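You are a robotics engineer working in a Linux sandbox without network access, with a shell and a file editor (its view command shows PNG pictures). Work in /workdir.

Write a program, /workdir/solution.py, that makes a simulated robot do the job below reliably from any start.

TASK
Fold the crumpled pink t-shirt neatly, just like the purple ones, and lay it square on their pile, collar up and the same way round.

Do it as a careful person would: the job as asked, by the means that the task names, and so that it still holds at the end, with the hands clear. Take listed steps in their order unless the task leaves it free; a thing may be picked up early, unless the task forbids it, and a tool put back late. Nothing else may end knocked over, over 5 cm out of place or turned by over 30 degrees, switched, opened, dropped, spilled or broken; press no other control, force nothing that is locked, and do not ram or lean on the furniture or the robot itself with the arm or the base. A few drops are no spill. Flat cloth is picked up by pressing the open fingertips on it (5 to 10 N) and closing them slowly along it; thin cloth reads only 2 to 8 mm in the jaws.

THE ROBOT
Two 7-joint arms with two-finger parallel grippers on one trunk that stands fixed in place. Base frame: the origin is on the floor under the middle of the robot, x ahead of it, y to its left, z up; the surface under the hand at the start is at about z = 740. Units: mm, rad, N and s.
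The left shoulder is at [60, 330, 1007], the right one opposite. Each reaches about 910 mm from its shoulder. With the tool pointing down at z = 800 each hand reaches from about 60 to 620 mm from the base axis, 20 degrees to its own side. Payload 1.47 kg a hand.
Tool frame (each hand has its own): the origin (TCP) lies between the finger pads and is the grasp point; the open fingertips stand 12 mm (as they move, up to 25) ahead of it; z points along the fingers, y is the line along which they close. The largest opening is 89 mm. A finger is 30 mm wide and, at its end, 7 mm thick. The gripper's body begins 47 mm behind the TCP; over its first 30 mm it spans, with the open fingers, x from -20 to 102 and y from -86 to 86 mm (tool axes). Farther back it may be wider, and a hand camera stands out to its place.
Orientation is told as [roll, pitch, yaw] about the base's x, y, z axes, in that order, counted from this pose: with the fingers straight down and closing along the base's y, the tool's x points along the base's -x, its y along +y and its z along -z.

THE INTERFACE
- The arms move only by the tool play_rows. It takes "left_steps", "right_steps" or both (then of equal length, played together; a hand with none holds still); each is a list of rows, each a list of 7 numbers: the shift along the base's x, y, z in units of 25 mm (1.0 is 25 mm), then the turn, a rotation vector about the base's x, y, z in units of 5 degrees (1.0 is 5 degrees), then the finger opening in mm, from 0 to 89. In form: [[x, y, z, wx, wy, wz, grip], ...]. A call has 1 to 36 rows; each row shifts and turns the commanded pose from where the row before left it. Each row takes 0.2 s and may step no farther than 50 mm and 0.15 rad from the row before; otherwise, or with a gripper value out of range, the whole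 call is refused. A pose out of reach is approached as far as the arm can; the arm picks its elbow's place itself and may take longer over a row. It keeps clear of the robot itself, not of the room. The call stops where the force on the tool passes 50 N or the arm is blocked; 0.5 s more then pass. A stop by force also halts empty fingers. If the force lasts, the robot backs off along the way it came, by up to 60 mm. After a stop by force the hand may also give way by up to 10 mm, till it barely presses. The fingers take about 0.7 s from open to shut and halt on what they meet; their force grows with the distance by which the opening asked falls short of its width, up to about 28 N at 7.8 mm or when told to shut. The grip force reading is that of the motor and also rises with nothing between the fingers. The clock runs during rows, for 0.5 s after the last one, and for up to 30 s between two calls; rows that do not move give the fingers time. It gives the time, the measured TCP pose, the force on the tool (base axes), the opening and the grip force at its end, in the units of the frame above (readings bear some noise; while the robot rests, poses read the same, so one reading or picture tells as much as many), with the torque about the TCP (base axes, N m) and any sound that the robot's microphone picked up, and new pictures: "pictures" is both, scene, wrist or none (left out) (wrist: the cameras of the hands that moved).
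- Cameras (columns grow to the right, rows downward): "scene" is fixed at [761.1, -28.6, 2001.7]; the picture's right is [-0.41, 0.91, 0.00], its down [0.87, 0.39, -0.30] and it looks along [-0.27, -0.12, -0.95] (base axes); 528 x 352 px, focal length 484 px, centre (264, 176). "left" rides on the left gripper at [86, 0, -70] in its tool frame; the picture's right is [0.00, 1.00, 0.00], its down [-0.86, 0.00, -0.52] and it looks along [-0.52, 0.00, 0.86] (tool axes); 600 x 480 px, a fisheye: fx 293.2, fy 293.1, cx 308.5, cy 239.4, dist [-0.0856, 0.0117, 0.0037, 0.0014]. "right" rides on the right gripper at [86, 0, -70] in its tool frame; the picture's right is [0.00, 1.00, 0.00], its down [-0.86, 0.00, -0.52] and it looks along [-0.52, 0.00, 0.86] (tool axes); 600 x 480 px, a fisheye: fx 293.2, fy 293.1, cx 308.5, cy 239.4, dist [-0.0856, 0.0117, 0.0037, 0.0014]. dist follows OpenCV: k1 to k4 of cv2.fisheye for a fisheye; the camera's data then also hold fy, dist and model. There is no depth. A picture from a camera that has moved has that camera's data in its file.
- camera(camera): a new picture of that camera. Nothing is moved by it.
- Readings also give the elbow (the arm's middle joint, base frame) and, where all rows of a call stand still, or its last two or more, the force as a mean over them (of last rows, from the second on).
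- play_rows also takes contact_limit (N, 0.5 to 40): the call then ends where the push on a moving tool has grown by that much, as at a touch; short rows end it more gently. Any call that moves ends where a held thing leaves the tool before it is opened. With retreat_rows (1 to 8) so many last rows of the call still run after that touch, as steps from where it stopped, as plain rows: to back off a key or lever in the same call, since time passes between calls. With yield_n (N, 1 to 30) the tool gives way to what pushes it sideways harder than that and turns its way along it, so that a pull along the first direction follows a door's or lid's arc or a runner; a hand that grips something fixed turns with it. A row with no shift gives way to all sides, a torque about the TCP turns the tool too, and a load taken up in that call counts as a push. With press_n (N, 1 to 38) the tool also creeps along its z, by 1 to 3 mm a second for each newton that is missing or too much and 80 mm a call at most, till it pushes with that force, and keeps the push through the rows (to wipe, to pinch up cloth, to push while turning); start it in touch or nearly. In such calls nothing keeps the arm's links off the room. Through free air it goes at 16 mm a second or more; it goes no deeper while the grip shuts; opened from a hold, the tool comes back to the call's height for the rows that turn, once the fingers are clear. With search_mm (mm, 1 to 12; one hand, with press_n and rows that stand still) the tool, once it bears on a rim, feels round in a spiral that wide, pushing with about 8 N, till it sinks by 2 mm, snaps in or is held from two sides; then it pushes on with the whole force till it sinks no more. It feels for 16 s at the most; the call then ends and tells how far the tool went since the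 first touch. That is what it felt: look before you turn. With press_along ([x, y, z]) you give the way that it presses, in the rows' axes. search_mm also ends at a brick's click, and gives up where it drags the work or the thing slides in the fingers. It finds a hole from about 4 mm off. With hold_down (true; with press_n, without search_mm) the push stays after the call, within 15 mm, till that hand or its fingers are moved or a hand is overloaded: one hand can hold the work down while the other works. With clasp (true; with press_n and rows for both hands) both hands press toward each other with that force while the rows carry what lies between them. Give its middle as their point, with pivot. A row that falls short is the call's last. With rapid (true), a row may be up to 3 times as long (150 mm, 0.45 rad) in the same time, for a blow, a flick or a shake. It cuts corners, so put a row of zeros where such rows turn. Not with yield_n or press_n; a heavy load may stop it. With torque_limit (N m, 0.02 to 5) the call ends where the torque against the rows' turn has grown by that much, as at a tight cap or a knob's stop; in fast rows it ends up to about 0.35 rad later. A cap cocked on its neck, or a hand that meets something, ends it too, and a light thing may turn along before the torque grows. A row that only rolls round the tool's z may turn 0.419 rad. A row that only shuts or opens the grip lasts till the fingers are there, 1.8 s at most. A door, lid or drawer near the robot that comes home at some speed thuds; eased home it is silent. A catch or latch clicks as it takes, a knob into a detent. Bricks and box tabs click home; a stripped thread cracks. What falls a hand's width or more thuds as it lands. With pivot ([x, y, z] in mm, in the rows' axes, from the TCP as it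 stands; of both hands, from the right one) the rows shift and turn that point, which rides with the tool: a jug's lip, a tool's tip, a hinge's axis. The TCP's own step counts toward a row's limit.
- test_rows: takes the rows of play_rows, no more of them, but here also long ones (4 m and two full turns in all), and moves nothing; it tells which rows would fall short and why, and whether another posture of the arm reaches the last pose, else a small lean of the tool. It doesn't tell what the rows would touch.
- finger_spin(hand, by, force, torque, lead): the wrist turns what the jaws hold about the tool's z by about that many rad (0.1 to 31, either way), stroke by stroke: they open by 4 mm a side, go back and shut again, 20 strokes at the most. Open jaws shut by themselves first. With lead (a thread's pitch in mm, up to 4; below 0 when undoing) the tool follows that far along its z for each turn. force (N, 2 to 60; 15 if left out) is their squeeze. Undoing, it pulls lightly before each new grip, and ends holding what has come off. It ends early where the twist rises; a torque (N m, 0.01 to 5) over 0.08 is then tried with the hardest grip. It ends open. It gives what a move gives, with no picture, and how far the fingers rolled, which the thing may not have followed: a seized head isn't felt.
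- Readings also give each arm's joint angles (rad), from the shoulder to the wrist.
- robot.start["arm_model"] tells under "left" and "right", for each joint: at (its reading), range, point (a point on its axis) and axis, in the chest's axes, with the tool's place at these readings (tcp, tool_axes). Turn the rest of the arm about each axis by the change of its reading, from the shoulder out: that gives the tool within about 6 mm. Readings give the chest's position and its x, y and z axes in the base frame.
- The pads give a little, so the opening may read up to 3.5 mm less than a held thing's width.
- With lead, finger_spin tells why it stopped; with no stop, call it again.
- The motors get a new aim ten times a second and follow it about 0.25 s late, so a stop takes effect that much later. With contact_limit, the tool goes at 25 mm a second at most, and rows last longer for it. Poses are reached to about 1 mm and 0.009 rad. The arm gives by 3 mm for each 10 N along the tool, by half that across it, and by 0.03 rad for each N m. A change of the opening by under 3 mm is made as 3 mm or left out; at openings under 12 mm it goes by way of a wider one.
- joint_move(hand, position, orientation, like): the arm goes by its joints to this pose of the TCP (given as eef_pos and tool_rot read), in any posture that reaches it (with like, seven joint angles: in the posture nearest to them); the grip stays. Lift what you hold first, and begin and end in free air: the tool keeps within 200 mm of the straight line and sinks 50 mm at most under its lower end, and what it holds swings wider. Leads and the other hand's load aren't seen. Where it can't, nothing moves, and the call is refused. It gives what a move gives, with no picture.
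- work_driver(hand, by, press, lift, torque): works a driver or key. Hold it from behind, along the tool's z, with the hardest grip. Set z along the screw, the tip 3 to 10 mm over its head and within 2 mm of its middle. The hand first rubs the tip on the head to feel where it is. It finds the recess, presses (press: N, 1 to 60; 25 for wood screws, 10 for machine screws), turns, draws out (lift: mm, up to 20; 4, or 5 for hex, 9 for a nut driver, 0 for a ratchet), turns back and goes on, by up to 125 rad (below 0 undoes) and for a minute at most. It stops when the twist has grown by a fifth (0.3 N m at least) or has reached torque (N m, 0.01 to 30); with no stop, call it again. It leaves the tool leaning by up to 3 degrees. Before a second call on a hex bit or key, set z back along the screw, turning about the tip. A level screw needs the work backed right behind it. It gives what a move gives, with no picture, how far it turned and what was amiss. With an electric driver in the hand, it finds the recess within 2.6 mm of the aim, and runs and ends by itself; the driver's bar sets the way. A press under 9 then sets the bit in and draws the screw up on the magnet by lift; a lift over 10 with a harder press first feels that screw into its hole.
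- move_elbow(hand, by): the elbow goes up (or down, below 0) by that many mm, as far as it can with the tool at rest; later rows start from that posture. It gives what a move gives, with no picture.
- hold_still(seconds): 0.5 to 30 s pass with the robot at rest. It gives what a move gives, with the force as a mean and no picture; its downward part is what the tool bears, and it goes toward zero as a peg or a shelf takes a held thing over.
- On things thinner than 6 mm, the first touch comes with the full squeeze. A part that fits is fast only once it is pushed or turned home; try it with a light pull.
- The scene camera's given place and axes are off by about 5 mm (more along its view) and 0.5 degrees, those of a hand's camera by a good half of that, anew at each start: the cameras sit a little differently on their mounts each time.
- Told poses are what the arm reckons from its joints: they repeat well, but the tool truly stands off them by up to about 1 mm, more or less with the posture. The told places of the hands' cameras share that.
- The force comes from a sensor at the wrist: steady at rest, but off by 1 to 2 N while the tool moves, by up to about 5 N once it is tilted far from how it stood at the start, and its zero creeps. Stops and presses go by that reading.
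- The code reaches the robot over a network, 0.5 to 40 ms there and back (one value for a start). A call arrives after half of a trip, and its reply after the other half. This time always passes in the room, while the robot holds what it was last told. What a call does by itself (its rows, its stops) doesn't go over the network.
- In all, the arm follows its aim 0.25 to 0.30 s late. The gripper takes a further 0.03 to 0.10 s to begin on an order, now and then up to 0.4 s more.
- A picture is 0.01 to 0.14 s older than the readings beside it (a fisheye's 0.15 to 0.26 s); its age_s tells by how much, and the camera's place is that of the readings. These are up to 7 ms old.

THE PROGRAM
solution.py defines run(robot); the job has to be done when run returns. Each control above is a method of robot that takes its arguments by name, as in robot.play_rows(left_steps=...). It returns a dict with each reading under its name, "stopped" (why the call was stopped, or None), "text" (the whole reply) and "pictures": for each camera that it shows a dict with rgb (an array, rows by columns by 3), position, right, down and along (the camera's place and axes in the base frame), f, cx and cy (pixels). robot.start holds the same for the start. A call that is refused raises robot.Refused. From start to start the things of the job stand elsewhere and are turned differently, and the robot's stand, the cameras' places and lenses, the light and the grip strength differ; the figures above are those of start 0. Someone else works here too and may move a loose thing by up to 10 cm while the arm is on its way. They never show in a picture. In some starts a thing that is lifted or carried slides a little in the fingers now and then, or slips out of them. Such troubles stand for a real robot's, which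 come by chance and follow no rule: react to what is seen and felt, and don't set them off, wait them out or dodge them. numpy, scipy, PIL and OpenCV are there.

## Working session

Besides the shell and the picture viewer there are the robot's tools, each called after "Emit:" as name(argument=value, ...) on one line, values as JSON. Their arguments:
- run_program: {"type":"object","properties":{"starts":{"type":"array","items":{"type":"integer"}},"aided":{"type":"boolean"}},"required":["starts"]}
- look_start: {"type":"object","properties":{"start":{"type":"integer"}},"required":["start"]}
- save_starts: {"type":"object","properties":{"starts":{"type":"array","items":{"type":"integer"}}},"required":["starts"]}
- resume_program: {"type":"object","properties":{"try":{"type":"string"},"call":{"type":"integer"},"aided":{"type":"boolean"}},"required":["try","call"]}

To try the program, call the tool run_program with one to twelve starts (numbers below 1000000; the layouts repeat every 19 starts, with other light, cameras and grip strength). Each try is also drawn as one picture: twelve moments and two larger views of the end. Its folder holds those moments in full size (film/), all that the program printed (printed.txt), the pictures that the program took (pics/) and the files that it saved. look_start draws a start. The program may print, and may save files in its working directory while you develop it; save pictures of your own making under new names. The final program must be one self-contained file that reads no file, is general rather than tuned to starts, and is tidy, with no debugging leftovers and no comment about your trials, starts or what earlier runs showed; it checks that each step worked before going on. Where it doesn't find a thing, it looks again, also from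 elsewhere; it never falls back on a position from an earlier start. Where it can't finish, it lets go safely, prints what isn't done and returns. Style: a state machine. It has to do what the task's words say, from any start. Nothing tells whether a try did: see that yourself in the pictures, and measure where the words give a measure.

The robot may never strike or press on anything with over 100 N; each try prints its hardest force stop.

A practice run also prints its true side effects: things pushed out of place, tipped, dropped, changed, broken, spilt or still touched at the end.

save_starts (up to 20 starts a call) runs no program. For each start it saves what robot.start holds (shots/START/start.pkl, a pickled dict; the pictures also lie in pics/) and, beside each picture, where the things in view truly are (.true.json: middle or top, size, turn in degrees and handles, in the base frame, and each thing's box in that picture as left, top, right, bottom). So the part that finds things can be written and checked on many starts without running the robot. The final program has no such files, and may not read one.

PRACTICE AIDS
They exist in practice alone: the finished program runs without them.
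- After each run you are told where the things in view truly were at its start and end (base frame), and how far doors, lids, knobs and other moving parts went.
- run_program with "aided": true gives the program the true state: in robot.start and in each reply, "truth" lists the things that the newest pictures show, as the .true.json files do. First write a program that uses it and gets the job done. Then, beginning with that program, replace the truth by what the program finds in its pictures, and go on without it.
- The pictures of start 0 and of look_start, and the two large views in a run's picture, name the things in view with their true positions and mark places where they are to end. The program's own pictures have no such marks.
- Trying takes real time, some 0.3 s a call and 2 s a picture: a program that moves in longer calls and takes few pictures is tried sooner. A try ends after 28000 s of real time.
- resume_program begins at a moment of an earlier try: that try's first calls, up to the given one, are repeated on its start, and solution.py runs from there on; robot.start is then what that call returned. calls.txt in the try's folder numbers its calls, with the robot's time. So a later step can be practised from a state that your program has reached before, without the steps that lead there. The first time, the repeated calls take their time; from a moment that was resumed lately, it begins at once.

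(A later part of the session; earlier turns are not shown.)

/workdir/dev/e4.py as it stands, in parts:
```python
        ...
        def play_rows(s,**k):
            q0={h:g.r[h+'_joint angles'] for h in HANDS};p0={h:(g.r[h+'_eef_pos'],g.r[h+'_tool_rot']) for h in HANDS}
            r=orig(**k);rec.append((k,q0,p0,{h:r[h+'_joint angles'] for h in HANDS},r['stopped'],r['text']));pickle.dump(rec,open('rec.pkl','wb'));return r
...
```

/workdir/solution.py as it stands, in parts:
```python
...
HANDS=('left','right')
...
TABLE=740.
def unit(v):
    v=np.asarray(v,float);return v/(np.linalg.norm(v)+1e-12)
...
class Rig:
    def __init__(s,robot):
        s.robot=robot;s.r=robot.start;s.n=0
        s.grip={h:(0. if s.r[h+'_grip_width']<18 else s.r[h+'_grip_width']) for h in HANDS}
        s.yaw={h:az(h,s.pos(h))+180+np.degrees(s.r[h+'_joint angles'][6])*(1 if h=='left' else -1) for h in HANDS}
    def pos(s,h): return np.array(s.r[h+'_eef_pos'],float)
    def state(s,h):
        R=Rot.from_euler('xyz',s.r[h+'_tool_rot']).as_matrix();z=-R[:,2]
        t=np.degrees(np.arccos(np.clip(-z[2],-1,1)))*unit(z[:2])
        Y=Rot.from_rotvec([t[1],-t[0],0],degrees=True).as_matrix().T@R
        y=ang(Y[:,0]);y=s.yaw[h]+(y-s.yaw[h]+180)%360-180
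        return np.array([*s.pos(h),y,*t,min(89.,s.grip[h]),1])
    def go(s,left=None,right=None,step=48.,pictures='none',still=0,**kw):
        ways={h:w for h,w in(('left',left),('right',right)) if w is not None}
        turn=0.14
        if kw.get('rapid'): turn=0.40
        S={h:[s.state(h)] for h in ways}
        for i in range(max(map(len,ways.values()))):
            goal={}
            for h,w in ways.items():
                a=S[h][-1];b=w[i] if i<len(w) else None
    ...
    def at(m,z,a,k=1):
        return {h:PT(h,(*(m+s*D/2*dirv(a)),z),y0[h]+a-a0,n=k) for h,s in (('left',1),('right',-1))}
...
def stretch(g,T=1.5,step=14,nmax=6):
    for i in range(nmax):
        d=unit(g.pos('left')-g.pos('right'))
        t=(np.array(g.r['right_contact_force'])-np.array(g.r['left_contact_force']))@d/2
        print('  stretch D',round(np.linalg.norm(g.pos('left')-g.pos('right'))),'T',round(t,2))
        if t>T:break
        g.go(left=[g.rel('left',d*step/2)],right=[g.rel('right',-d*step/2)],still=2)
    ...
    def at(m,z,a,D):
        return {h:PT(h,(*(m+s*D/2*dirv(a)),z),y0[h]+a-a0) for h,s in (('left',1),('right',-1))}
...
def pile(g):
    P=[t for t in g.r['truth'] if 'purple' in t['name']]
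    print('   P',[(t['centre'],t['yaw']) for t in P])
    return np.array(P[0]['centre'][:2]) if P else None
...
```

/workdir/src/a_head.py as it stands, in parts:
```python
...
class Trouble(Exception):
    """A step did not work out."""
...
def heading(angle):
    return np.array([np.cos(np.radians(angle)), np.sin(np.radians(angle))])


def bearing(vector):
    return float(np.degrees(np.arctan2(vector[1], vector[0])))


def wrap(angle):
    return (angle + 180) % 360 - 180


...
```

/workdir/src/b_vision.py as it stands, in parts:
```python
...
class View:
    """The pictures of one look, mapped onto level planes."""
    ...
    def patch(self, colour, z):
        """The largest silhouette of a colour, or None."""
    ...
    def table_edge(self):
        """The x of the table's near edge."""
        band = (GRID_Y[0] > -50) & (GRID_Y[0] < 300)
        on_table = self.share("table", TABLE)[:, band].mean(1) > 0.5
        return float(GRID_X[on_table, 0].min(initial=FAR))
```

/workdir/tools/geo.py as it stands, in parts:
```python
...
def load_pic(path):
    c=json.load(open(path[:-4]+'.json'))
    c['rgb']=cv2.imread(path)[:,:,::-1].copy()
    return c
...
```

View /workdir/view/m.png

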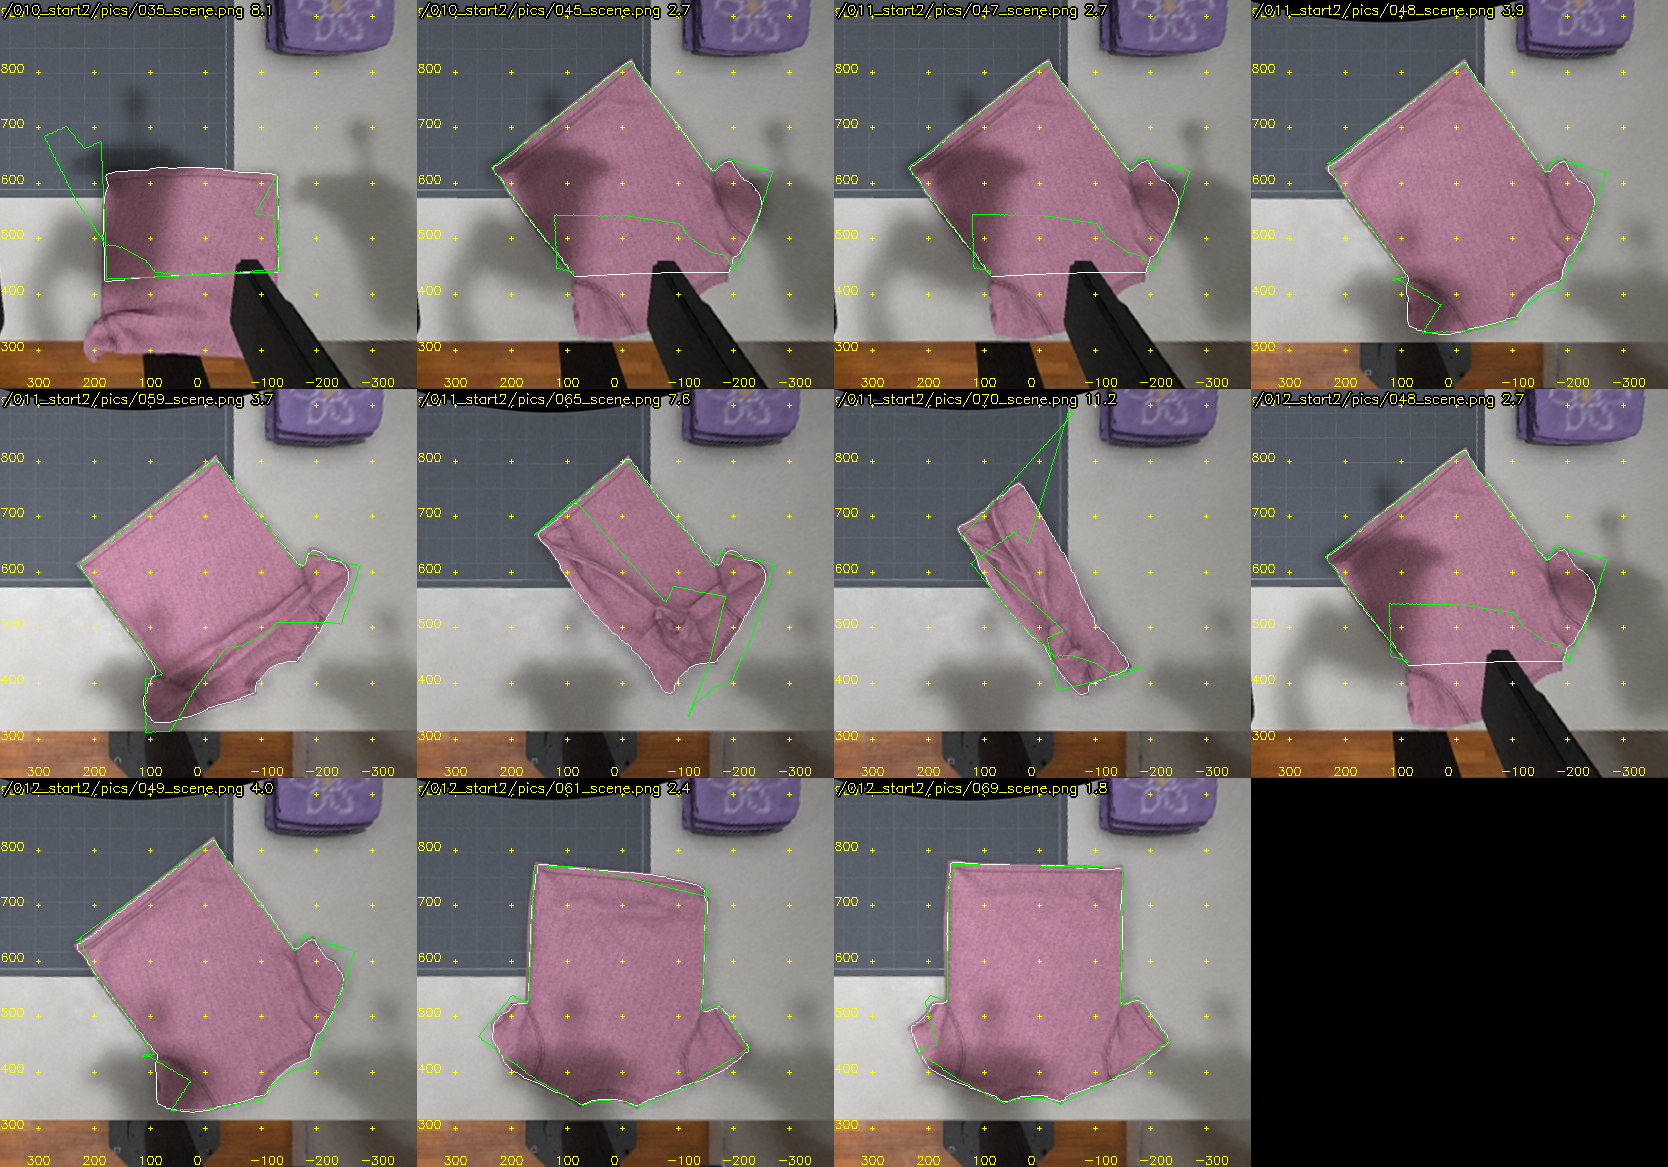

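```bash
cd /workdir; cat > src/d_arms.py <<'EOF'
# ---------------------------------------------------------------- moving

# A hand's pose is its place, its yaw about the vertical (the fingers close along yaw + 90,
# the camera sits toward yaw + 180) and its lean: a level vector that points the way the
# fingertips do and is as long as the angle by which they do so.
FINGERS_DOWN = np.diag([-1.0, 1.0, -1.0])
SHOULDER_AT = {"left": np.array([60.0, 330.0]), "right": np.array([60.0, -330.0])}
REACH_HEIGHTS = (765, 900, 1030, 1200, 1300)
REACH_LEANS = (0, 15, 30, 45, 60)
REACH = np.array([[695, 755, 805, 835, 845],
                  [685, 745, 805, 845, 865],
                  [635, 715, 775, 835, 865],
                  [525, 615, 695, 765, 825],
                  [405, 505, 615, 695, 765]], float)


def azimuth(hand, point):
    return bearing(point[:2] - SHOULDER_AT[hand])


def reach_lean(hand, place):
    """The least lean with which a hand gets to a place."""
    way = place[:2] - SHOULDER_AT[hand]
    reaches = [np.interp(place[2], REACH_HEIGHTS, column) for column in REACH.T]
    return np.interp(np.linalg.norm(way), reaches, REACH_LEANS) * unit(way)


def wrist_yaw(hand, closing, uses):
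    """The yaw for closing along a line that leaves the wrist most room; uses are (point, turn)."""
    def strain(yaw):
        return max(abs(yaw + turn - azimuth(hand, point) - 180) for point, turn in uses)
    return min((closing - 90 + 180 * k for k in range(-3, 6)), key=strain)


def step(place=None, yaw=None, lean=None, grip=None, rows=1):
    """A waypoint that takes at least so many rows; what is left out stays as it is."""
    parts = zip((place, yaw, lean, grip), (3, 1, 2, 1))
    return np.hstack([np.full(size, np.nan) if part is None else part for part, size in parts]
                     + [rows]).astype(float)


def orientation(pose):
    lean = Rotation.from_rotvec([pose[5], -pose[4], 0], degrees=True)
    return lean * Rotation.from_euler("z", pose[3], degrees=True)


@dataclass
class Pinch:
    """Where and how a hand takes cloth off the table."""
    point: np.ndarray
    yaw: float
    lean: np.ndarray


def pinch_at(hand, point, yaw):
    """A pinch that leans as far as the reach asks, with both fingertips level."""
    lean = reach_lean(hand, at(point, TABLE + 25))
    along = unit(lean) @ heading(yaw)
    if abs(along) > 0.5:
        lean = heading(yaw) * np.linalg.norm(lean) / along
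    return Pinch(point, yaw, lean)


class Arms:
    """Plays waypoints on the two arms."""

    def __init__(self, robot):
        self.robot = robot
        self.reading = robot.start
        self.grip = {hand: self.width(hand) if self.width(hand) > 15 else 0.0 for hand in HANDS}
        self.yaw = {hand: azimuth(hand, self.place(hand)) + 180
                    + SIDE[hand] * np.degrees(self.reading[hand + "_joint angles"][6])
                    for hand in HANDS}

    def place(self, hand):
        return np.array(self.reading[hand + "_eef_pos"], float)

    def width(self, hand):
        return self.reading[hand + "_grip_width"]

    def holds(self, hand):
        return self.grip[hand] == 0 and self.width(hand) > 1.0

    def pose(self, hand):
        turn = Rotation.from_euler("xyz", self.reading[hand + "_tool_rot"])
        fingers = turn.apply(-UP)
        lean = np.degrees(np.arccos(np.clip(-fingers[2], -1, 1))) * unit(fingers[:2])
        upright = orientation([0, 0, 0, 0, *lean]).inv() * turn
        yaw = self.yaw[hand] + wrap(bearing(upright.apply([1, 0, 0])) - self.yaw[hand])
        return np.array([*self.place(hand), yaw, *lean, self.grip[hand]])

    def shifted(self, hand, by, **rest):
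        return step(self.place(hand) + by, **rest)

    def plan(self, paths, pace):
        """Each hand's pose, row by row, with the hands passing their waypoints together."""
        poses = {hand: [self.pose(hand)] for hand in paths}
        for index in range(max(map(len, paths.values()))):
            changes, count = {}, 1
            for hand, path in paths.items():
                goal = path[index] if index < len(path) else step()
                changes[hand] = change = np.nan_to_num(goal[:7] - poses[hand][-1])
                turn = np.hypot(change[3], np.linalg.norm(change[4:6]))
                count = max(count, goal[7], np.linalg.norm(change[:3]) / pace, turn / 8)
            count = int(np.ceil(count))
            for hand, change in changes.items():
                start = poses[hand][-1]
                poses[hand] += [start + change * (k + 1) / count for k in range(count)]
        return poses

    @staticmethod
    def rows(poses):
        return [[*((b[:3] - a[:3]) / 25).tolist(),
                 *((orientation(b) * orientation(a).inv()).as_rotvec(degrees=True) / 5).tolist(),
                 float(np.clip(b[6], 0, 89))] for a, b in zip(poses, poses[1:])]

    def move(self, paths, pace=48, rest=0, pictures="none", **options):
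        """Move along waypoints; a row goes at most `pace` far, and `rest` still rows follow."""
        poses = {hand: way + way[-1:] * rest for hand, way in self.plan(paths, pace).items()}
        done, total = 0, max(map(len, poses.values())) - 1
        while done < total:
            end = min(done + 36, total)
            steps = {hand + "_steps": self.rows(way[done:end + 1]) for hand, way in poses.items()}
            self.reading = self.robot.play_rows(
                **steps, pictures=pictures if end == total else "none", **options)
            stopped = self.reading["stopped"]
            row = re.search(r"row (\d+)", stopped or "")
            done = done + int(row.group(1)) if row else end
            for hand, way in poses.items():
                self.yaw[hand], self.grip[hand] = way[done][3], way[done][6]
            if stopped and ("held thing" not in stopped or self.dropped(paths)):
                raise Trouble(stopped)
            if stopped:
                left = {hand: [np.r_[pose, 1] for pose in way[done:]] for hand, way in poses.items()}
                return self.move(left, pace, 0, pictures, **options)

    def dropped(self, hands):
        return any(self.grip[hand] == 0 and not self.holds(hand) for hand in hands)

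    def carry(self, paths, **options):
        """Move with cloth in the hands, and see that it is still there."""
        self.move(paths, **options)
        if self.dropped(paths):
            raise Trouble("the cloth slipped from the fingers")

    def straighten(self, hand, place):
        """Go to a place in the posture that has the elbow on top, clear of wall and trunk."""
        twist = -SIDE[hand] * np.radians(azimuth(hand, place))
        self.reading = self.robot.joint_move(
            hand=hand, position=place.tolist(), orientation=[0.0, 0.0, float(np.pi)],
            like=[0.1, 0.0, 0.15, 1.9, 0.0, 1.2, float(twist)])
        self.yaw[hand] = 180.0

    def pinch(self, pinches, opening, force=6, height=32):
        """Press the open fingertips on the cloth and close them along it."""
        paths = {}
        for hand, pinch in pinches.items():
            lean = np.radians(np.linalg.norm(pinch.lean))
            z = TABLE + height + 24 * (np.cos(lean) - 1) + 15 * np.sin(lean)
            paths[hand] = [step(at(pinch.point, z + 80), pinch.yaw, pinch.lean, opening),
                           step(at(pinch.point, z))]
        self.move(paths)
        self.move({hand: [step(rows=3), step(grip=0)] for hand in pinches},
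                  press_n=force, press_along=[0, 0, -1])
        if self.dropped(pinches):
            raise Trouble("the pinch caught no cloth")

    def release(self, hands, opening=24):
        self.move({hand: [self.shifted(hand, 4 * UP, grip=opening, rows=2),
                          self.shifted(hand, 7 * UP),
                          self.shifted(hand, 117 * UP, rows=3)] for hand in hands})

    def span(self):
        """From the right hand to the left one."""
        return self.place("left") - self.place("right")

    def tighten(self, tension=0.8):
        """Part the hands until the cloth between them is taut."""
        for _ in range(8):
            along = unit(self.span())
            pull = np.subtract(self.reading["right_contact_force"], self.reading["left_contact_force"])
            if pull @ along / 2 > tension:
                return
            self.carry({hand: [self.shifted(hand, 6 * SIDE[hand] * along)] for hand in HANDS}, rest=2)

    def view(self, paths):
        """Move, and look with the cameras of the hands that did."""
        self.move(paths, rest=2, pictures="wrist")
        return View([self.reading["pictures"][hand] for hand in paths])


EOF
cat > src/e_job.py <<'EOF'
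# ---------------------------------------------------------------- the job

class Job:
    """The state machine: each state does one step and returns the next state."""

    def __init__(self, robot):
        self.arms = Arms(robot)
        self.collar_x = 330.0   # where the collar lies while the shirt is folded
        self.centre_y = 0.0
        self.edge = 315.0
        self.pile = None
        self.view = None
        self.shirt = None
        self.released = None    # where the hand left the shirt after hanging it up

    def run(self):
        state = self.get_ready
        for _ in range(60):
            try:
                state = state()
            except Trouble as trouble:
                print("Trouble:", trouble)
                state = self.let_go
            if state is None:
                return

    # ------------------------------------------------------------ looking

    def look(self, lean=12, ahead=165):
        """Look down at the work place with both hands, and find the shirt."""
        self.view = self.arms.view({
            hand: [step((self.collar_x + ahead, self.centre_y + 140 * SIDE[hand], 1220),
                        180, (lean, 0), 89)] for hand in HANDS})
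        self.shirt = self.view.patch("pink", TABLE + 5)
        return self.shirt

    def get_ready(self):
        arms = self.arms
        arms.move({"left": [step((480, 200, 1150), 180, (0, 0))]})
        arms.straighten("right", np.array([520.0, -150.0, 1100.0]))
        self.look(ahead=110)
        self.edge = self.view.table_edge()
        self.look(lean=35, ahead=260)
        self.pile = self.view.patch("purple", PILE_TOP - 10)
        pile_near = self.pile.points[:, 0].min()
        self.collar_x = max(self.edge + 15, min(330, pile_near - 470))
        self.centre_y = max(0, min(self.pile.centre[1], -190) + 240)
        return self.grab_heap

    # ------------------------------------------------------------ unfolding

    def grab_heap(self):
        heap = self.view.patch("pink", TABLE + 45)
        point = heap.centre
        yaw = 180 + azimuth("right", point)
        self.arms.move({"left": [step((430, 430, 1200))],
                        "right": [step(at(point, TABLE + 170), yaw, (0, 0), 50)]})
        self.arms.move({"right": [step(at(point, TABLE + 62)), step(grip=0)]})
        if not self.arms.holds("right"):
            raise Trouble("the grasp caught no cloth")
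        return self.lay_strip

    def lay_strip(self):
        """Let the shirt hang from the right hand and lay it down lengthwise, lowest corner first."""
        arms = self.arms
        x = self.edge + 220
        top, end = np.array([x, -240, 1290]), np.array([x, 280, TABLE + 45])
        arms.carry({"right": [arms.shifted("right", 180 * UP),
                              step(top, 180, reach_lean("right", top))]}, rest=3)
        way = [top + (end - top) * share for share in (0.33, 0.66, 1)]
        arms.carry({"right": [step(place, 225, reach_lean("right", place)) for place in way]})
        arms.release(["right"], opening=50)
        self.released = end[:2]
        return self.survey

    def survey(self):
        shirt = self.look()
        if self.released is not None:
            tip = shirt.tip(self.released)[0]
            length = np.linalg.norm(tip - shirt.tip(tip)[0])
            return self.stretch_strip if length > 460 else self.take_tip
        self.shape = fit_shape(shirt)
        return None

    def take_tip(self):
        tip, way = self.shirt.tip(self.shirt.centre if self.released is None else self.released)
        point = tip - 22 * way
        yaw = wrist_yaw("right", bearing(way) + 90, [(point, 0)])
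        self.arms.move({"left": [step((430, 430, 1200))]})
        self.arms.pinch({"right": pinch_at("right", point, yaw)}, opening=40)
        return self.lay_strip

    def stretch_strip(self):
        first = self.shirt.tip(self.released)
        ends = sorted([first, self.shirt.tip(first[0])], key=lambda end: -end[0][1])
        pinches = {}
        for hand, (tip, way) in zip(HANDS, ends):
            point = tip - 22 * way
            pinches[hand] = pinch_at(hand, point, wrist_yaw(hand, bearing(way) + 90, [(point, 0)]))
        self.released = None
        self.arms.pinch(pinches, opening=40)
        self.hang_and_lay(np.array([self.collar_x + 360, 0]), 180, 90, 320)
        return self.survey

    def hang_and_lay(self, end, trail, line, drop, twist=0):
        """Lift the shirt by both hands, pull it taut and lay it down flat.

        The hands end astride `end`, the left one toward `line`; the `drop` of cloth that
        hung from them then lies toward `trail`.
        """
        arms = self.arms
        start = (arms.place("left") + arms.place("right"))[:2] / 2
        turn = wrap(line - bearing(arms.span()))
        yaws = {hand: arms.pose(hand)[3] + turn for hand in HANDS}

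        def paths(stations):
            """Waypoints from (middle, height, turn yet to come, share of the twist)."""
            half = np.linalg.norm(arms.span()) / 2
            ways = {hand: [] for hand in HANDS}
            for middle, z, to_come, twisted in stations:
                for hand, side in SIDE.items():
                    place = at(middle + side * half * heading(line - to_come), z)
                    yaw = yaws[hand] - to_come - side * twist * twisted
                    ways[hand].append(step(place, yaw, reach_lean(hand, place)))
            return ways

        top, high, low = end + (drop + 15) * heading(trail), TABLE + drop + 60, TABLE + 32
        rest = np.array([np.clip(top[0], 450, 560), top[1]])
        arms.carry(paths([(start, TABLE + 70, turn, 0),
                          ((start + rest) / 2, (TABLE + 70 + high) / 2, turn / 2, 0.5),
                          (rest, high, 0, 1)]), rest=2)
        arms.tighten()
        arms.carry(paths([(top, high, 0, 1)]), pace=40, rest=2)
        descent = ((0.02, 0.1, 1), (0.3, 0.37, 1), (0.6, 0.67, 1), (0.9, 0.95, 0), (1, 1, 0))
        arms.carry(paths([(top + (end - top) * far, high + (low - high) * down, 0, twisted)
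                          for far, down, twisted in descent]), pace=40)
        arms.release(HANDS)

    def let_go(self):
        self.arms.release(HANDS, opening=50)
        self.released = None
        self.look()
        return self.take_tip


def run(robot):
    Job(robot).run()
EOF
cat > dev/wrap.py <<'EOF'


# ================= development wrapper
import time as _time, traceback as _tb, builtins as _bi
_LOG=[]
def print(*a,**k):
    _LOG.append(' '.join(map(str,a)));open('log.txt','w').write('\n'.join(_LOG)+'\n')
class _Stop(BaseException): pass
class _Spy:
    def __init__(s,robot):
        s.r=robot;s.start=robot.start;s.Refused=robot.Refused;s.n=0;s.t=robot.start['t'];s.real=_time.time();s.t0=s.real;s.job=None
    def __getattr__(s,name):
        f=getattr(s.r,name)
        def call(**kw):
            r=f(**kw)
            if name=='test_rows': print('  test',r['text'][:200]);return r
            s.n+=1
            hs=[h for h in HANDS if h+'_steps' in kw or kw.get('hand')==h]
            n=len(kw.get(hs[0]+'_steps',[])) if hs else 0
            def st(h):
                R=Rotation.from_euler('xyz',r[h+'_tool_rot']);f=R.apply(-UP);l=np.degrees(np.arccos(np.clip(-f[2],-1,1)))*unit(f[:2])
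                y=bearing((orientation([0,0,0,0,*l]).inv()*R).apply([1,0,0]))%360
                return f"{h[0].upper()}{np.round([*r[h+'_eef_pos'],y,*l]).astype(int).tolist()} F{r[h+'_contact_force']} w{r[h+'_grip_width']} e{np.round(r[h+'_elbow']).astype(int).tolist()} q{np.round(r[h+'_joint angles'],1).tolist()}".replace(', ',',')
            print(f"#{s.n} t={r['t']:.1f} n={n} dt={r['t']-s.t:.1f} real={_time.time()-s.real:.0f}",'PIC' if r.get('pictures') else '',*map(st,hs));s.t=r['t'];s.real=_time.time()
            if r['stopped']: print('    STOPPED',r['stopped'])
            for l in r['text'].split('\n'):
                if l and not any(l.startswith(k) for k in('t:','left_','right_','chest','left joints','right joints','pictures','truth','hardest','stops so','stopped in')): print('    !',l[:250])
            if r.get('pictures'):
                for t in r.get('truth') or []:
                    if 'pink' in t['name']: print('    T',np.array(t['own_corners']).astype(int).tolist(),'neck',t['neck'],'open',t['lies_open'],'top',t['top_z'],'corners',np.array(t.get('corners',[])).astype(int).tolist())
                P=[(t['centre'],t['yaw']) for t in r.get('truth') or [] if 'purple' in t['name']]
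                if P: print('    P',P)
            return r
        return call
def _trace(name):
    f=getattr(Job,name)
    def g(self,*a,**k):
        print('==',name,*[np.round(x,1) if not isinstance(x,(str,dict,list)) else '' for x in a if not callable(x)])
        if name in STOP_AT or self.arms.reading['t']-self.arms.robot.start['t']>T_MAX: raise _Stop()
        return f(self,*a,**k)
    g.__name__=name
    setattr(Job,name,g)
_fit=fit_shape
def fit_shape(p):
    s=_fit(p);print('   fit',np.round([s.x,s.y,s.angle%360,s.crease_angle%360,s.crease_offset,s.misfit],1).tolist(),'area',p.area);return s
STOP_AT=();T_MAX=1e9;FIRST=None
def run(robot):
    for n in TRACED:
        if hasattr(Job,n): _trace(n)
    spy=_Spy(robot);job=Job(spy)
    try:
        if FIRST: FIRST(job)
        job.run()
    except _Stop: print('dev stop')
    except Exception: print(_tb.format_exc())
    print('END t',spy.t,'real',round(_time.time()-spy.t0),'edge',job.edge,'collar',job.collar_x,'cy',job.centre_y)
TRACED='get_ready grab_heap lay_strip survey take_tip stretch_strip let_go'.split()
EOF
cat > build.sh <<'EOF'
#!/bin/bash
# build.sh            -> clean solution.py
# build.sh dev [file] -> with the logging wrapper (and extra settings)
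cd /workdir
cat src/*.py > solution.py
if [ "$1" = dev ]; then cat dev/wrap.py >> solution.py; [ -n "$2" ] && cat "$2" >> solution.py; fi
python -c "import ast;ast.parse(open('solution.py').read())"
EOF
chmod +x build.sh; echo "T_MAX=95" > /tmp/x.py; ./build.sh dev /tmp/x.py; python -c "exec(open('solution.py').read())"
```

```text
(no output)
```

```bash
cd /workdir; cat > tools/mock.py <<'EOF'
import sys,os,pickle,copy; sys.path.insert(0,'/workdir/tools')
import numpy as np, geo
from scipy.spatial.transform import Rotation as Rot
class Refused(Exception): pass
class Mock:
    Refused=Refused
    def __init__(s,pics,start=None):
        s.start=start or pickle.load(open('/workdir/shots/2/start.pkl','rb'));s.r={k:v for k,v in s.start.items() if k not in('pictures','truth')};s.pics=list(pics);s.r['text']='';s.r['stopped']=None
    def out(s,pic):
        r=copy.deepcopy(s.r);r['pictures']={}
        if pic!='none':
            f=s.pics.pop(0) if len(s.pics)>1 else s.pics[0]
            r['pictures']={h:geo.load_pic('/workdir/runs/'+f+'_'+h+'.png') for h in('left','right') if os.path.exists('/workdir/runs/'+f+'_'+h+'.png')}
        return r
    def play_rows(s,pictures='none',**kw):
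        n=None
        for h in('left','right'):
            rows=kw.get(h+'_steps')
            if rows is None: continue
            assert 1<=len(rows)<=36 and n in(None,len(rows));n=len(rows)
            for r in rows:
                assert all(type(v) is float and np.isfinite(v) for v in r),r
                k=3 if kw.get('rapid') else 1
                assert np.linalg.norm(r[:3])*25<=50*k and np.radians(np.linalg.norm(r[3:6])*5)<=0.15*k,r
                s.r[h+'_eef_pos']=(np.array(s.r[h+'_eef_pos'])+25*np.array(r[:3])).tolist()
                s.r[h+'_tool_rot']=(Rot.from_rotvec(np.array(r[3:6])*5,degrees=True)*Rot.from_euler('xyz',s.r[h+'_tool_rot'])).as_euler('xyz').tolist()
                s.r[h+'_grip_width']=max(r[6],5.0)
        s.r['t']+=0.2*n+0.5;s.r['right_contact_force']=[0,1.,0];s.r['left_contact_force']=[0,-1.,0]
        return s.out(pictures)
    def joint_move(s,hand,position,orientation,like):
        s.r[hand+'_eef_pos']=position;s.r[hand+'_tool_rot']=orientation;s.r['t']+=2
        return s.out('none')
    def test_rows(s,**kw): return {'text':'every row is in reach','stopped':None}
def go(pics,start=None):
    os.chdir('/tmp');ns={};exec(open('/workdir/solution.py').read(),ns);ns['run'](Mock(pics,start));print(open('/tmp/log.txt').read())
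if __name__=='__main__': go(sys.argv[1:])
EOF
python tools/mock.py 012_start2/pics/069 012_start2/pics/069 011_start2/pics/070 012_start2/pics/069 | cut -c1-200
```

```text
== get_ready
#1 t=5.1 n=23 dt=5.1 real=0  L[480,200,1150,180,0,0] F[0,-1.0,0] w88.8 e[67,317,1304] q[0.6,-0.1,0.1,1.9,0.0,1.4,-2.4]
#2 t=7.1 n=0 dt=2.0 real=0  R[520,-150,1100,180,0,0] F[0,1.0,0] w88.8 e[25,-206,1275] q[-1.0,-0.6,0.7,2.0,0.4,1.6,2.8]
#3 t=8.8 n=6 dt=1.7 real=0 PIC L[440,140,1220,180,12,0] F[0,-1.0,0] w89.0 e[67,317,1304] q[0.6,-0.1,0.1,1.9,0.0,1.4,-2.4] R[440,-140,1220,180,12,0] F[0,1.0,0] w89.0 e[25,-206,1275] q[-1.0,-0.6,0.7,2.0
#4 t=10.5 n=6 dt=1.7 real=0 PIC L[590,140,1220,180,35,0] F[0,-1.0,0] w89.0 e[67,317,1304] q[0.6,-0.1,0.1,1.9,0.0,1.4,-2.4] R[590,-140,1220,180,35,0] F[0,1.0,0] w89.0 e[25,-206,1275] q[-1.0,-0.6,0.7,2.
== grab_heap
#5 t=12.6 n=8 dt=2.1 real=0  L[430,430,1200,180,35,0] F[0,-1.0,0] w89.0 e[67,317,1304] q[0.6,-0.1,0.1,1.9,0.0,1.4,-2.4] R[559,7,910,214,0,0] F[0,1.0,0] w50.0 e[25,-206,1275] q[-1.0,-0.6,0.7,2.0,0.4,1.
#6 t=13.9 n=4 dt=1.3 real=0  R[559,7,802,214,0,0] F[0,1.0,0] w5.0 e[25,-206,1275] q[-1.0,-0.6,0.7,2.0,0.4,1.6,2.8]
== lay_strip
#7 t=17.6 n=16 dt=3.7 real=0  R[534,-240,1290,180,10,2] F[0,1.0,0] w5.0 e[25,-206,1275] q[-1.0,-0.6,0.7,2.0,0.4,1.6,2.8]
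#8 t=21.5 n=17 dt=3.9 real=0  R[534,280,785,225,13,16] F[0,1.0,0] w5.0 e[25,-206,1275] q[-1.0,-0.6,0.7,2.0,0.4,1.6,2.8]
#9 t=23.2 n=6 dt=1.7 real=0  R[534,280,902,225,13,16] F[0,1.0,0] w50.0 e[25,-206,1275] q[-1.0,-0.6,0.7,2.0,0.4,1.6,2.8]
== survey
#10 t=26.3 n=13 dt=3.1 real=0 PIC L[495,184,1220,180,12,0] F[0,-1.0,0] w89.0 e[67,317,1304] q[0.6,-0.1,0.1,1.9,0.0,1.4,-2.4] R[495,-96,1220,180,12,0] F[0,1.0,0] w89.0 e[25,-206,1275] q[-1.0,-0.6,0.7,2
== take_tip
#11 t=28.0 n=6 dt=1.7 real=0  L[430,430,1200,180,12,0] F[0,-1.0,0] w89.0 e[67,317,1304] q[0.6,-0.1,0.1,1.9,0.0,1.4,-2.4]
#12 t=30.9 n=12 dt=2.9 real=0  R[436,-139,772,255,0,0] F[0,1.0,0] w40.0 e[25,-206,1275] q[-1.0,-0.6,0.7,2.0,0.4,1.6,2.8]
#13 t=32.2 n=4 dt=1.3 real=0  R[436,-139,772,255,0,0] F[0,1.0,0] w5.0 e[25,-206,1275] q[-1.0,-0.6,0.7,2.0,0.4,1.6,2.8]
== lay_strip
#14 t=36.1 n=17 dt=3.9 real=0  R[534,-240,1290,180,10,2] F[0,1.0,0] w5.0 e[25,-206,1275] q[-1.0,-0.6,0.7,2.0,0.4,1.6,2.8]
#15 t=40.0 n=17 dt=3.9 real=0  R[534,280,785,225,13,16] F[0,1.0,0] w5.0 e[25,-206,1275] q[-1.0,-0.6,0.7,2.0,0.4,1.6,2.8]
#16 t=41.7 n=6 dt=1.7 real=0  R[534,280,902,225,13,16] F[0,1.0,0] w50.0 e[25,-206,1275] q[-1.0,-0.6,0.7,2.0,0.4,1.6,2.8]
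== survey
#17 t=44.8 n=13 dt=3.1 real=0 PIC L[495,184,1220,180,12,0] F[0,-1.0,0] w89.0 e[67,317,1304] q[0.6,-0.1,0.1,1.9,0.0,1.4,-2.4] R[495,-96,1220,180,12,0] F[0,1.0,0] w89.0 e[25,-206,1275] q[-1.0,-0.6,0.7,2
== stretch_strip
#18 t=47.9 n=13 dt=3.1 real=0  L[760,145,775,223,10,9] F[0,-1.0,0] w40.0 e[67,317,1304] q[0.6,-0.1,0.1,1.9,0.0,1.4,-2.4] R[461,-212,772,263,0,0] F[0,1.0,0] w40.0 e[25,-206,1275] q[-1.0,-0.6,0.7,2.0,0.
#19 t=49.2 n=4 dt=1.3 real=0  L[760,145,775,223,10,9] F[0,-1.0,0] w5.0 e[67,317,1304] q[0.6,-0.1,0.1,1.9,0.0,1.4,-2.4] R[461,-212,772,263,0,0] F[0,1.0,0] w5.0 e[25,-206,1275] q[-1.0,-0.6,0.7,2.0,0.4,1
#20 t=52.5 n=14 dt=3.3 real=0  L[450,233,1120,263,0,0] F[0,-1.0,0] w5.0 e[67,317,1304] q[0.6,-0.1,0.1,1.9,0.0,1.4,-2.4] R[450,-233,1120,303,0,0] F[0,1.0,0] w5.0 e[25,-206,1275] q[-1.0,-0.6,0.7,2.0,0.4
#21 t=54.0 n=5 dt=1.5 real=0  L[355,233,1120,263,0,0] F[0,-1.0,0] w5.0 e[67,317,1304] q[0.6,-0.1,0.1,1.9,0.0,1.4,-2.4] R[355,-233,1120,303,0,0] F[0,1.0,0] w5.0 e[25,-206,1275] q[-1.0,-0.6,0.7,2.0,0.4,
#22 t=57.3 n=14 dt=3.3 real=0  L[690,233,772,263,0,0] F[0,-1.0,0] w5.0 e[67,317,1304] q[0.6,-0.1,0.1,1.9,0.0,1.4,-2.4] R[690,-233,772,303,0,0] F[0,1.0,0] w5.0 e[25,-206,1275] q[-1.0,-0.6,0.7,2.0,0.4,1
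#23 t=59.0 n=6 dt=1.7 real=0  L[690,233,889,263,0,0] F[0,-1.0,0] w24.0 e[67,317,1304] q[0.6,-0.1,0.1,1.9,0.0,1.4,-2.4] R[690,-233,889,303,0,0] F[0,1.0,0] w24.0 e[25,-206,1275] q[-1.0,-0.6,0.7,2.0,0.4,
== survey
#24 t=63.1 n=18 dt=4.1 real=0 PIC L[495,184,1220,180,12,0] F[0,-1.0,0] w89.0 e[67,317,1304] q[0.6,-0.1,0.1,1.9,0.0,1.4,-2.4] R[495,-96,1220,180,12,0] F[0,1.0,0] w89.0 e[25,-206,1275] q[-1.0,-0.6,0.7,2
   fit [556.8, 9.8, 179.1, 259.7, 186.3, 1.8] area 142032.0
END t 63.099999999999994 real 1 edge 314.0 collar 330 cy 44.15264187866927
```

Emit:
run_program(starts=[0,1,2,3,4,5,6,7,8,9,10,16], aided=true)

```text
start 0: the program ran to its end; ended at 102 s after 30 calls; force stops 0; side effects: none; picture: runs/020_start0/film.png
truly, at the start (base frame, mm): pink t-shirt middle [659.0, -185.0, 772.0], its own corners (two of the hem, then the upper outer ends) [[641.0, -232.0, 741.0], [646.0, -167.0, 741.0], [645.0, -100.0, 741.0], [695.0, -251.0, 741.0]], the middle of its top edge [658.0, -142.0, 779.0], 19% lying open
truly, at the end (base frame, mm): pink t-shirt middle [479.0, 60.0, 758.0], its own corners (two of the hem, then the upper outer ends) [[489.0, 290.0, 751.0], [493.0, 152.0, 741.0], [523.0, -134.0, 743.0], [520.0, -25.0, 745.0]], the middle of its top edge [385.0, -13.0, 742.0], 38% lying open

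start 1: the program ran to its end; ended at 87 s after 26 calls; force stops 0; side effects: none; picture: runs/020_start1/film.png
truly, at the start (base frame, mm): pink t-shirt middle [657.0, -220.0, 772.0], its own corners (two of the hem, then the upper outer ends) [[644.0, -269.0, 741.0], [642.0, -203.0, 741.0], [635.0, -136.0, 741.0], [699.0, -283.0, 741.0]], the middle of its top edge [651.0, -177.0, 779.0], 18% lying open
truly, at the end (base frame, mm): pink t-shirt middle [614.0, -22.0, 748.0], its own corners (two of the hem, then the upper outer ends) [[651.0, 236.0, 748.0], [468.0, 101.0, 742.0], [663.0, -168.0, 744.0], [466.0, -15.0, 752.0]], the middle of its top edge [638.0, -204.0, 755.0], 50% lying open

start 2: the program ran to its end; ended at 98 s after 30 calls; force stops 0; side effects: none; picture: runs/020_start2/film.png
truly, at the start (base frame, mm): pink t-shirt middle [669.0, -165.0, 773.0], its own corners (two of the hem, then the upper outer ends) [[655.0, -212.0, 741.0], [655.0, -147.0, 741.0], [647.0, -80.0, 741.0], [711.0, -227.0, 741.0]], the middle of its top edge [664.0, -121.0, 779.0], 19% lying open
truly, at the end (base frame, mm): pink t-shirt middle [504.0, 54.0, 756.0], its own corners (two of the hem, then the upper outer ends) [[536.0, 324.0, 750.0], [538.0, 95.0, 756.0], [503.0, -155.0, 754.0], [565.0, 78.0, 741.0]], the middle of its top edge [428.0, -67.0, 742.0], 40% lying open

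start 3: the program ran to its end; ended at 101 s after 30 calls; force stops 0; side effects: none; picture: runs/020_start3/film.png
truly, at the start (base frame, mm): pink t-shirt middle [554.0, -276.0, 772.0], its own corners (two of the hem, then the upper outer ends) [[520.0, -313.0, 741.0], [548.0, -254.0, 741.0], [572.0, -191.0, 741.0], [563.0, -351.0, 741.0]], the middle of its top edge [568.0, -235.0, 779.0], 18% lying open; folded purple t-shirt middle [841.0, -193.0, 792.0], turned -90.0 degrees; folded purple t-shirt middle [847.0, -199.0, 771.0], turned -89.0 degrees; folded purple t-shirt middle [850.0, -195.0, 750.0], turned -91.0 degrees
truly, at the end (base frame, mm): pink t-shirt middle [463.0, 166.0, 757.0], its own corners (two of the hem, then the upper outer ends) [[417.0, 275.0, 779.0], [464.0, 259.0, 773.0], [470.0, 167.0, 741.0], [393.0, 86.0, 746.0]], the middle of its top edge [467.0, 20.0, 741.0], 31% lying open

start 4: the program ran to its end; ended at 104 s after 30 calls; force stops 0; side effects: none; picture: runs/020_start4/film.png
truly, at the start (base frame, mm): pink t-shirt middle [613.0, -184.0, 772.0], its own corners (two of the hem, then the upper outer ends) [[609.0, -234.0, 741.0], [596.0, -170.0, 741.0], [576.0, -105.0, 741.0], [666.0, -237.0, 741.0]], the middle of its top edge [600.0, -143.0, 779.0], 18% lying open
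truly, at the end (base frame, mm): pink t-shirt middle [527.0, 148.0, 760.0], its own corners (two of the hem, then the upper outer ends) [[516.0, 188.0, 778.0], [481.0, 256.0, 779.0], [525.0, -7.0, 757.0], [614.0, 13.0, 742.0]], the middle of its top edge [468.0, 80.0, 743.0], 28% lying open

start 5: the program ran to its end; ended at 97 s after 30 calls; force stops 0; side effects: none; picture: runs/020_start5/film.png
truly, at the start (base frame, mm): pink t-shirt middle [601.0, -268.0, 772.0], its own corners (two of the hem, then the upper outer ends) [[592.0, -317.0, 741.0], [585.0, -252.0, 741.0], [573.0, -186.0, 741.0], [648.0, -327.0, 741.0]], the middle of its top edge [592.0, -226.0, 779.0], 19% lying open
truly, at the end (base frame, mm): pink t-shirt middle [468.0, 116.0, 759.0], its own corners (two of the hem, then the upper outer ends) [[375.0, 169.0, 749.0], [439.0, 320.0, 752.0], [503.0, 24.0, 755.0], [425.0, 57.0, 741.0]], the middle of its top edge [484.0, -64.0, 747.0], 29% lying open

start 6: the program ran to its end; ended at 100 s after 30 calls; force stops 0; side effects: none; picture: runs/020_start6/film.png
truly, at the start (base frame, mm): pink t-shirt middle [611.0, -100.0, 772.0], its own corners (two of the hem, then the upper outer ends) [[588.0, -144.0, 741.0], [600.0, -80.0, 741.0], [606.0, -13.0, 741.0], [639.0, -169.0, 741.0]], the middle of its top edge [614.0, -56.0, 779.0], 18% lying open
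truly, at the end (base frame, mm): pink t-shirt middle [485.0, 94.0, 752.0], its own corners (two of the hem, then the upper outer ends) [[560.0, 277.0, 742.0], [538.0, 254.0, 761.0], [537.0, -24.0, 756.0], [610.0, -47.0, 741.0]], the middle of its top edge [389.0, -43.0, 742.0], 47% lying open

start 7: the program ran to its end; ended at 99 s after 30 calls; force stops 0; side effects: none; picture: runs/020_start7/film.png
truly, at the start (base frame, mm): pink t-shirt middle [630.0, -103.0, 772.0], its own corners (two of the hem, then the upper outer ends) [[628.0, -153.0, 741.0], [612.0, -89.0, 741.0], [589.0, -26.0, 741.0], [685.0, -154.0, 741.0]], the middle of its top edge [615.0, -62.0, 779.0], 18% lying open
truly, at the end (base frame, mm): pink t-shirt middle [500.0, 126.0, 759.0], its own corners (two of the hem, then the upper outer ends) [[550.0, 101.0, 779.0], [485.0, 266.0, 764.0], [513.0, 19.0, 782.0], [496.0, -38.0, 745.0]], the middle of its top edge [472.0, 60.0, 742.0], 33% lying open

start 8: the program ran to its end; ended at 100 s after 30 calls; force stops 0; side effects: none; picture: runs/020_start8/film.png
truly, at the start (base frame, mm): pink t-shirt middle [608.0, -111.0, 772.0], its own corners (two of the hem, then the upper outer ends) [[611.0, -161.0, 741.0], [589.0, -100.0, 741.0], [560.0, -39.0, 741.0], [668.0, -157.0, 741.0]], the middle of its top edge [589.0, -72.0, 779.0], 19% lying open
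truly, at the end (base frame, mm): pink t-shirt middle [513.0, 116.0, 759.0], its own corners (two of the hem, then the upper outer ends) [[511.0, 271.0, 742.0], [483.0, 286.0, 742.0], [443.0, 12.0, 755.0], [471.0, -33.0, 741.0]], the middle of its top edge [568.0, 37.0, 742.0], 30% lying open

start 9: the program ran to its end; ended at 103 s after 30 calls; force stops 0; side effects: none; picture: runs/020_start9/film.png
truly, at the start (base frame, mm): pink t-shirt middle [639.0, -161.0, 772.0], its own corners (two of the hem, then the upper outer ends) [[625.0, -209.0, 741.0], [625.0, -144.0, 741.0], [618.0, -77.0, 741.0], [681.0, -224.0, 741.0]], the middle of its top edge [634.0, -118.0, 779.0], 18% lying open
truly, at the end (base frame, mm): pink t-shirt middle [523.0, 82.0, 754.0], its own corners (two of the hem, then the upper outer ends) [[469.0, 166.0, 742.0], [500.0, 320.0, 742.0], [389.0, 19.0, 746.0], [572.0, -129.0, 749.0]], the middle of its top edge [506.0, -60.0, 752.0], 42% lying open

start 10: the program ran to its end; ended at 101 s after 30 calls; force stops 0; side effects: none; picture: runs/020_start10/film.png
truly, at the start (base frame, mm): pink t-shirt middle [646.0, -165.0, 772.0], its own corners (two of the hem, then the upper outer ends) [[630.0, -212.0, 741.0], [633.0, -147.0, 741.0], [630.0, -79.0, 741.0], [684.0, -230.0, 741.0]], the middle of its top edge [643.0, -121.0, 779.0], 18% lying open
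truly, at the end (base frame, mm): pink t-shirt middle [559.0, 115.0, 759.0], its own corners (two of the hem, then the upper outer ends) [[543.0, 225.0, 755.0], [612.0, 306.0, 742.0], [588.0, -11.0, 741.0], [538.0, -37.0, 781.0]], the middle of its top edge [601.0, -24.0, 747.0], 28% lying open

start 16: the program ran to its end; ended at 100 s after 30 calls; force stops 0; side effects: none; picture: runs/020_start16/film.png
truly, at the start (base frame, mm): pink t-shirt middle [574.0, -363.0, 772.0], its own corners (two of the hem, then the upper outer ends) [[552.0, -407.0, 741.0], [563.0, -343.0, 741.0], [568.0, -276.0, 741.0], [604.0, -432.0, 741.0]], the middle of its top edge [577.0, -319.0, 779.0], 19% lying open
truly, at the end (base frame, mm): pink t-shirt middle [490.0, 118.0, 759.0], its own corners (two of the hem, then the upper outer ends) [[398.0, 171.0, 748.0], [411.0, 298.0, 742.0], [401.0, 51.0, 769.0], [546.0, -67.0, 751.0]], the middle of its top edge [470.0, 40.0, 742.0], 34% lying open; shaker middle [510.0, 655.0, 776.0], turned 90.0 degrees
```

```bash
cd /workdir; for r in runs/020*; do echo $r $(grep -E '^(==|END|Trouble|Traceback|    STOP|    !|   fit)' $r/log.txt | cut -c1-110 | tr '\n' ' '); done
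```

```text
runs/020_start0 == get_ready == grab_heap == lay_strip == survey == take_tip == lay_strip == survey == take_tip == lay_strip == survey == take_tip == lay_strip == survey END t 101.8 real 830 edge 270.0 collar 304.0 cy 50
runs/020_start1 == get_ready == grab_heap == lay_strip == survey == take_tip == lay_strip == survey == stretch_strip == survey fit [689.3, -11.3, 297.5, 64.8, 11.3, 7.3] area 73272.0 END t 87.5 real 812 edge 266.0 collar 302.0 cy 50
runs/020_start10 == get_ready == grab_heap == lay_strip == survey == take_tip == lay_strip == survey == take_tip == lay_strip == survey == take_tip == lay_strip == survey END t 101.0 real 921 edge 316.0 collar 331.0 cy 45.965098479436676
runs/020_start16 == get_ready == grab_heap == lay_strip == survey == take_tip == lay_strip == survey == take_tip == lay_strip == survey == take_tip == lay_strip == survey END t 99.8 real 792 edge 224.0 collar 260.0 cy 0
runs/020_start2 == get_ready == grab_heap == lay_strip == survey == take_tip == lay_strip == survey == take_tip == lay_strip == survey == take_tip == lay_strip == survey END t 98.1 real 763 edge 314.0 collar 330 cy 49.183870305766476
runs/020_start3 == get_ready == grab_heap == lay_strip == survey == take_tip == lay_strip == survey == take_tip == lay_strip == survey == take_tip == lay_strip == survey END t 101.3 real 807 edge 224.0 collar 258.0 cy 50
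runs/020_start4 == get_ready == grab_heap == lay_strip == survey == take_tip == lay_strip == survey == take_tip == lay_strip == survey == take_tip == lay_strip == survey END t 104.4 real 854 edge 270.0 collar 304.0 cy 50
runs/020_start5 == get_ready == grab_heap == lay_strip == survey == take_tip == lay_strip == survey == take_tip == lay_strip == survey == take_tip == lay_strip == survey END t 96.5 real 778 edge 218.0 collar 256.0 cy 47.57523413111343
runs/020_start6 == get_ready == grab_heap == lay_strip == survey == take_tip == lay_strip == survey == take_tip == lay_strip == survey == take_tip == lay_strip == survey END t 100.2 real 826 edge 270.0 collar 308.0 cy 50
runs/020_start7 == get_ready == grab_heap == lay_strip == survey == take_tip == lay_strip == survey == take_tip == lay_strip == survey == take_tip == lay_strip == survey END t 98.9 real 809 edge 272.0 collar 308.0 cy 50
runs/020_start8 == get_ready == grab_heap == lay_strip == survey == take_tip == lay_strip == survey == take_tip == lay_strip == survey == take_tip == lay_strip == survey END t 99.6 real 828 edge 266.0 collar 302.0 cy 50
runs/020_start9 == get_ready == grab_heap == lay_strip == survey == take_tip == lay_strip == survey == take_tip == lay_strip == survey == take_tip == lay_strip == survey END t 103.5 real 870 edge 270.0 collar 308.0 cy 46.56759463248548
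```

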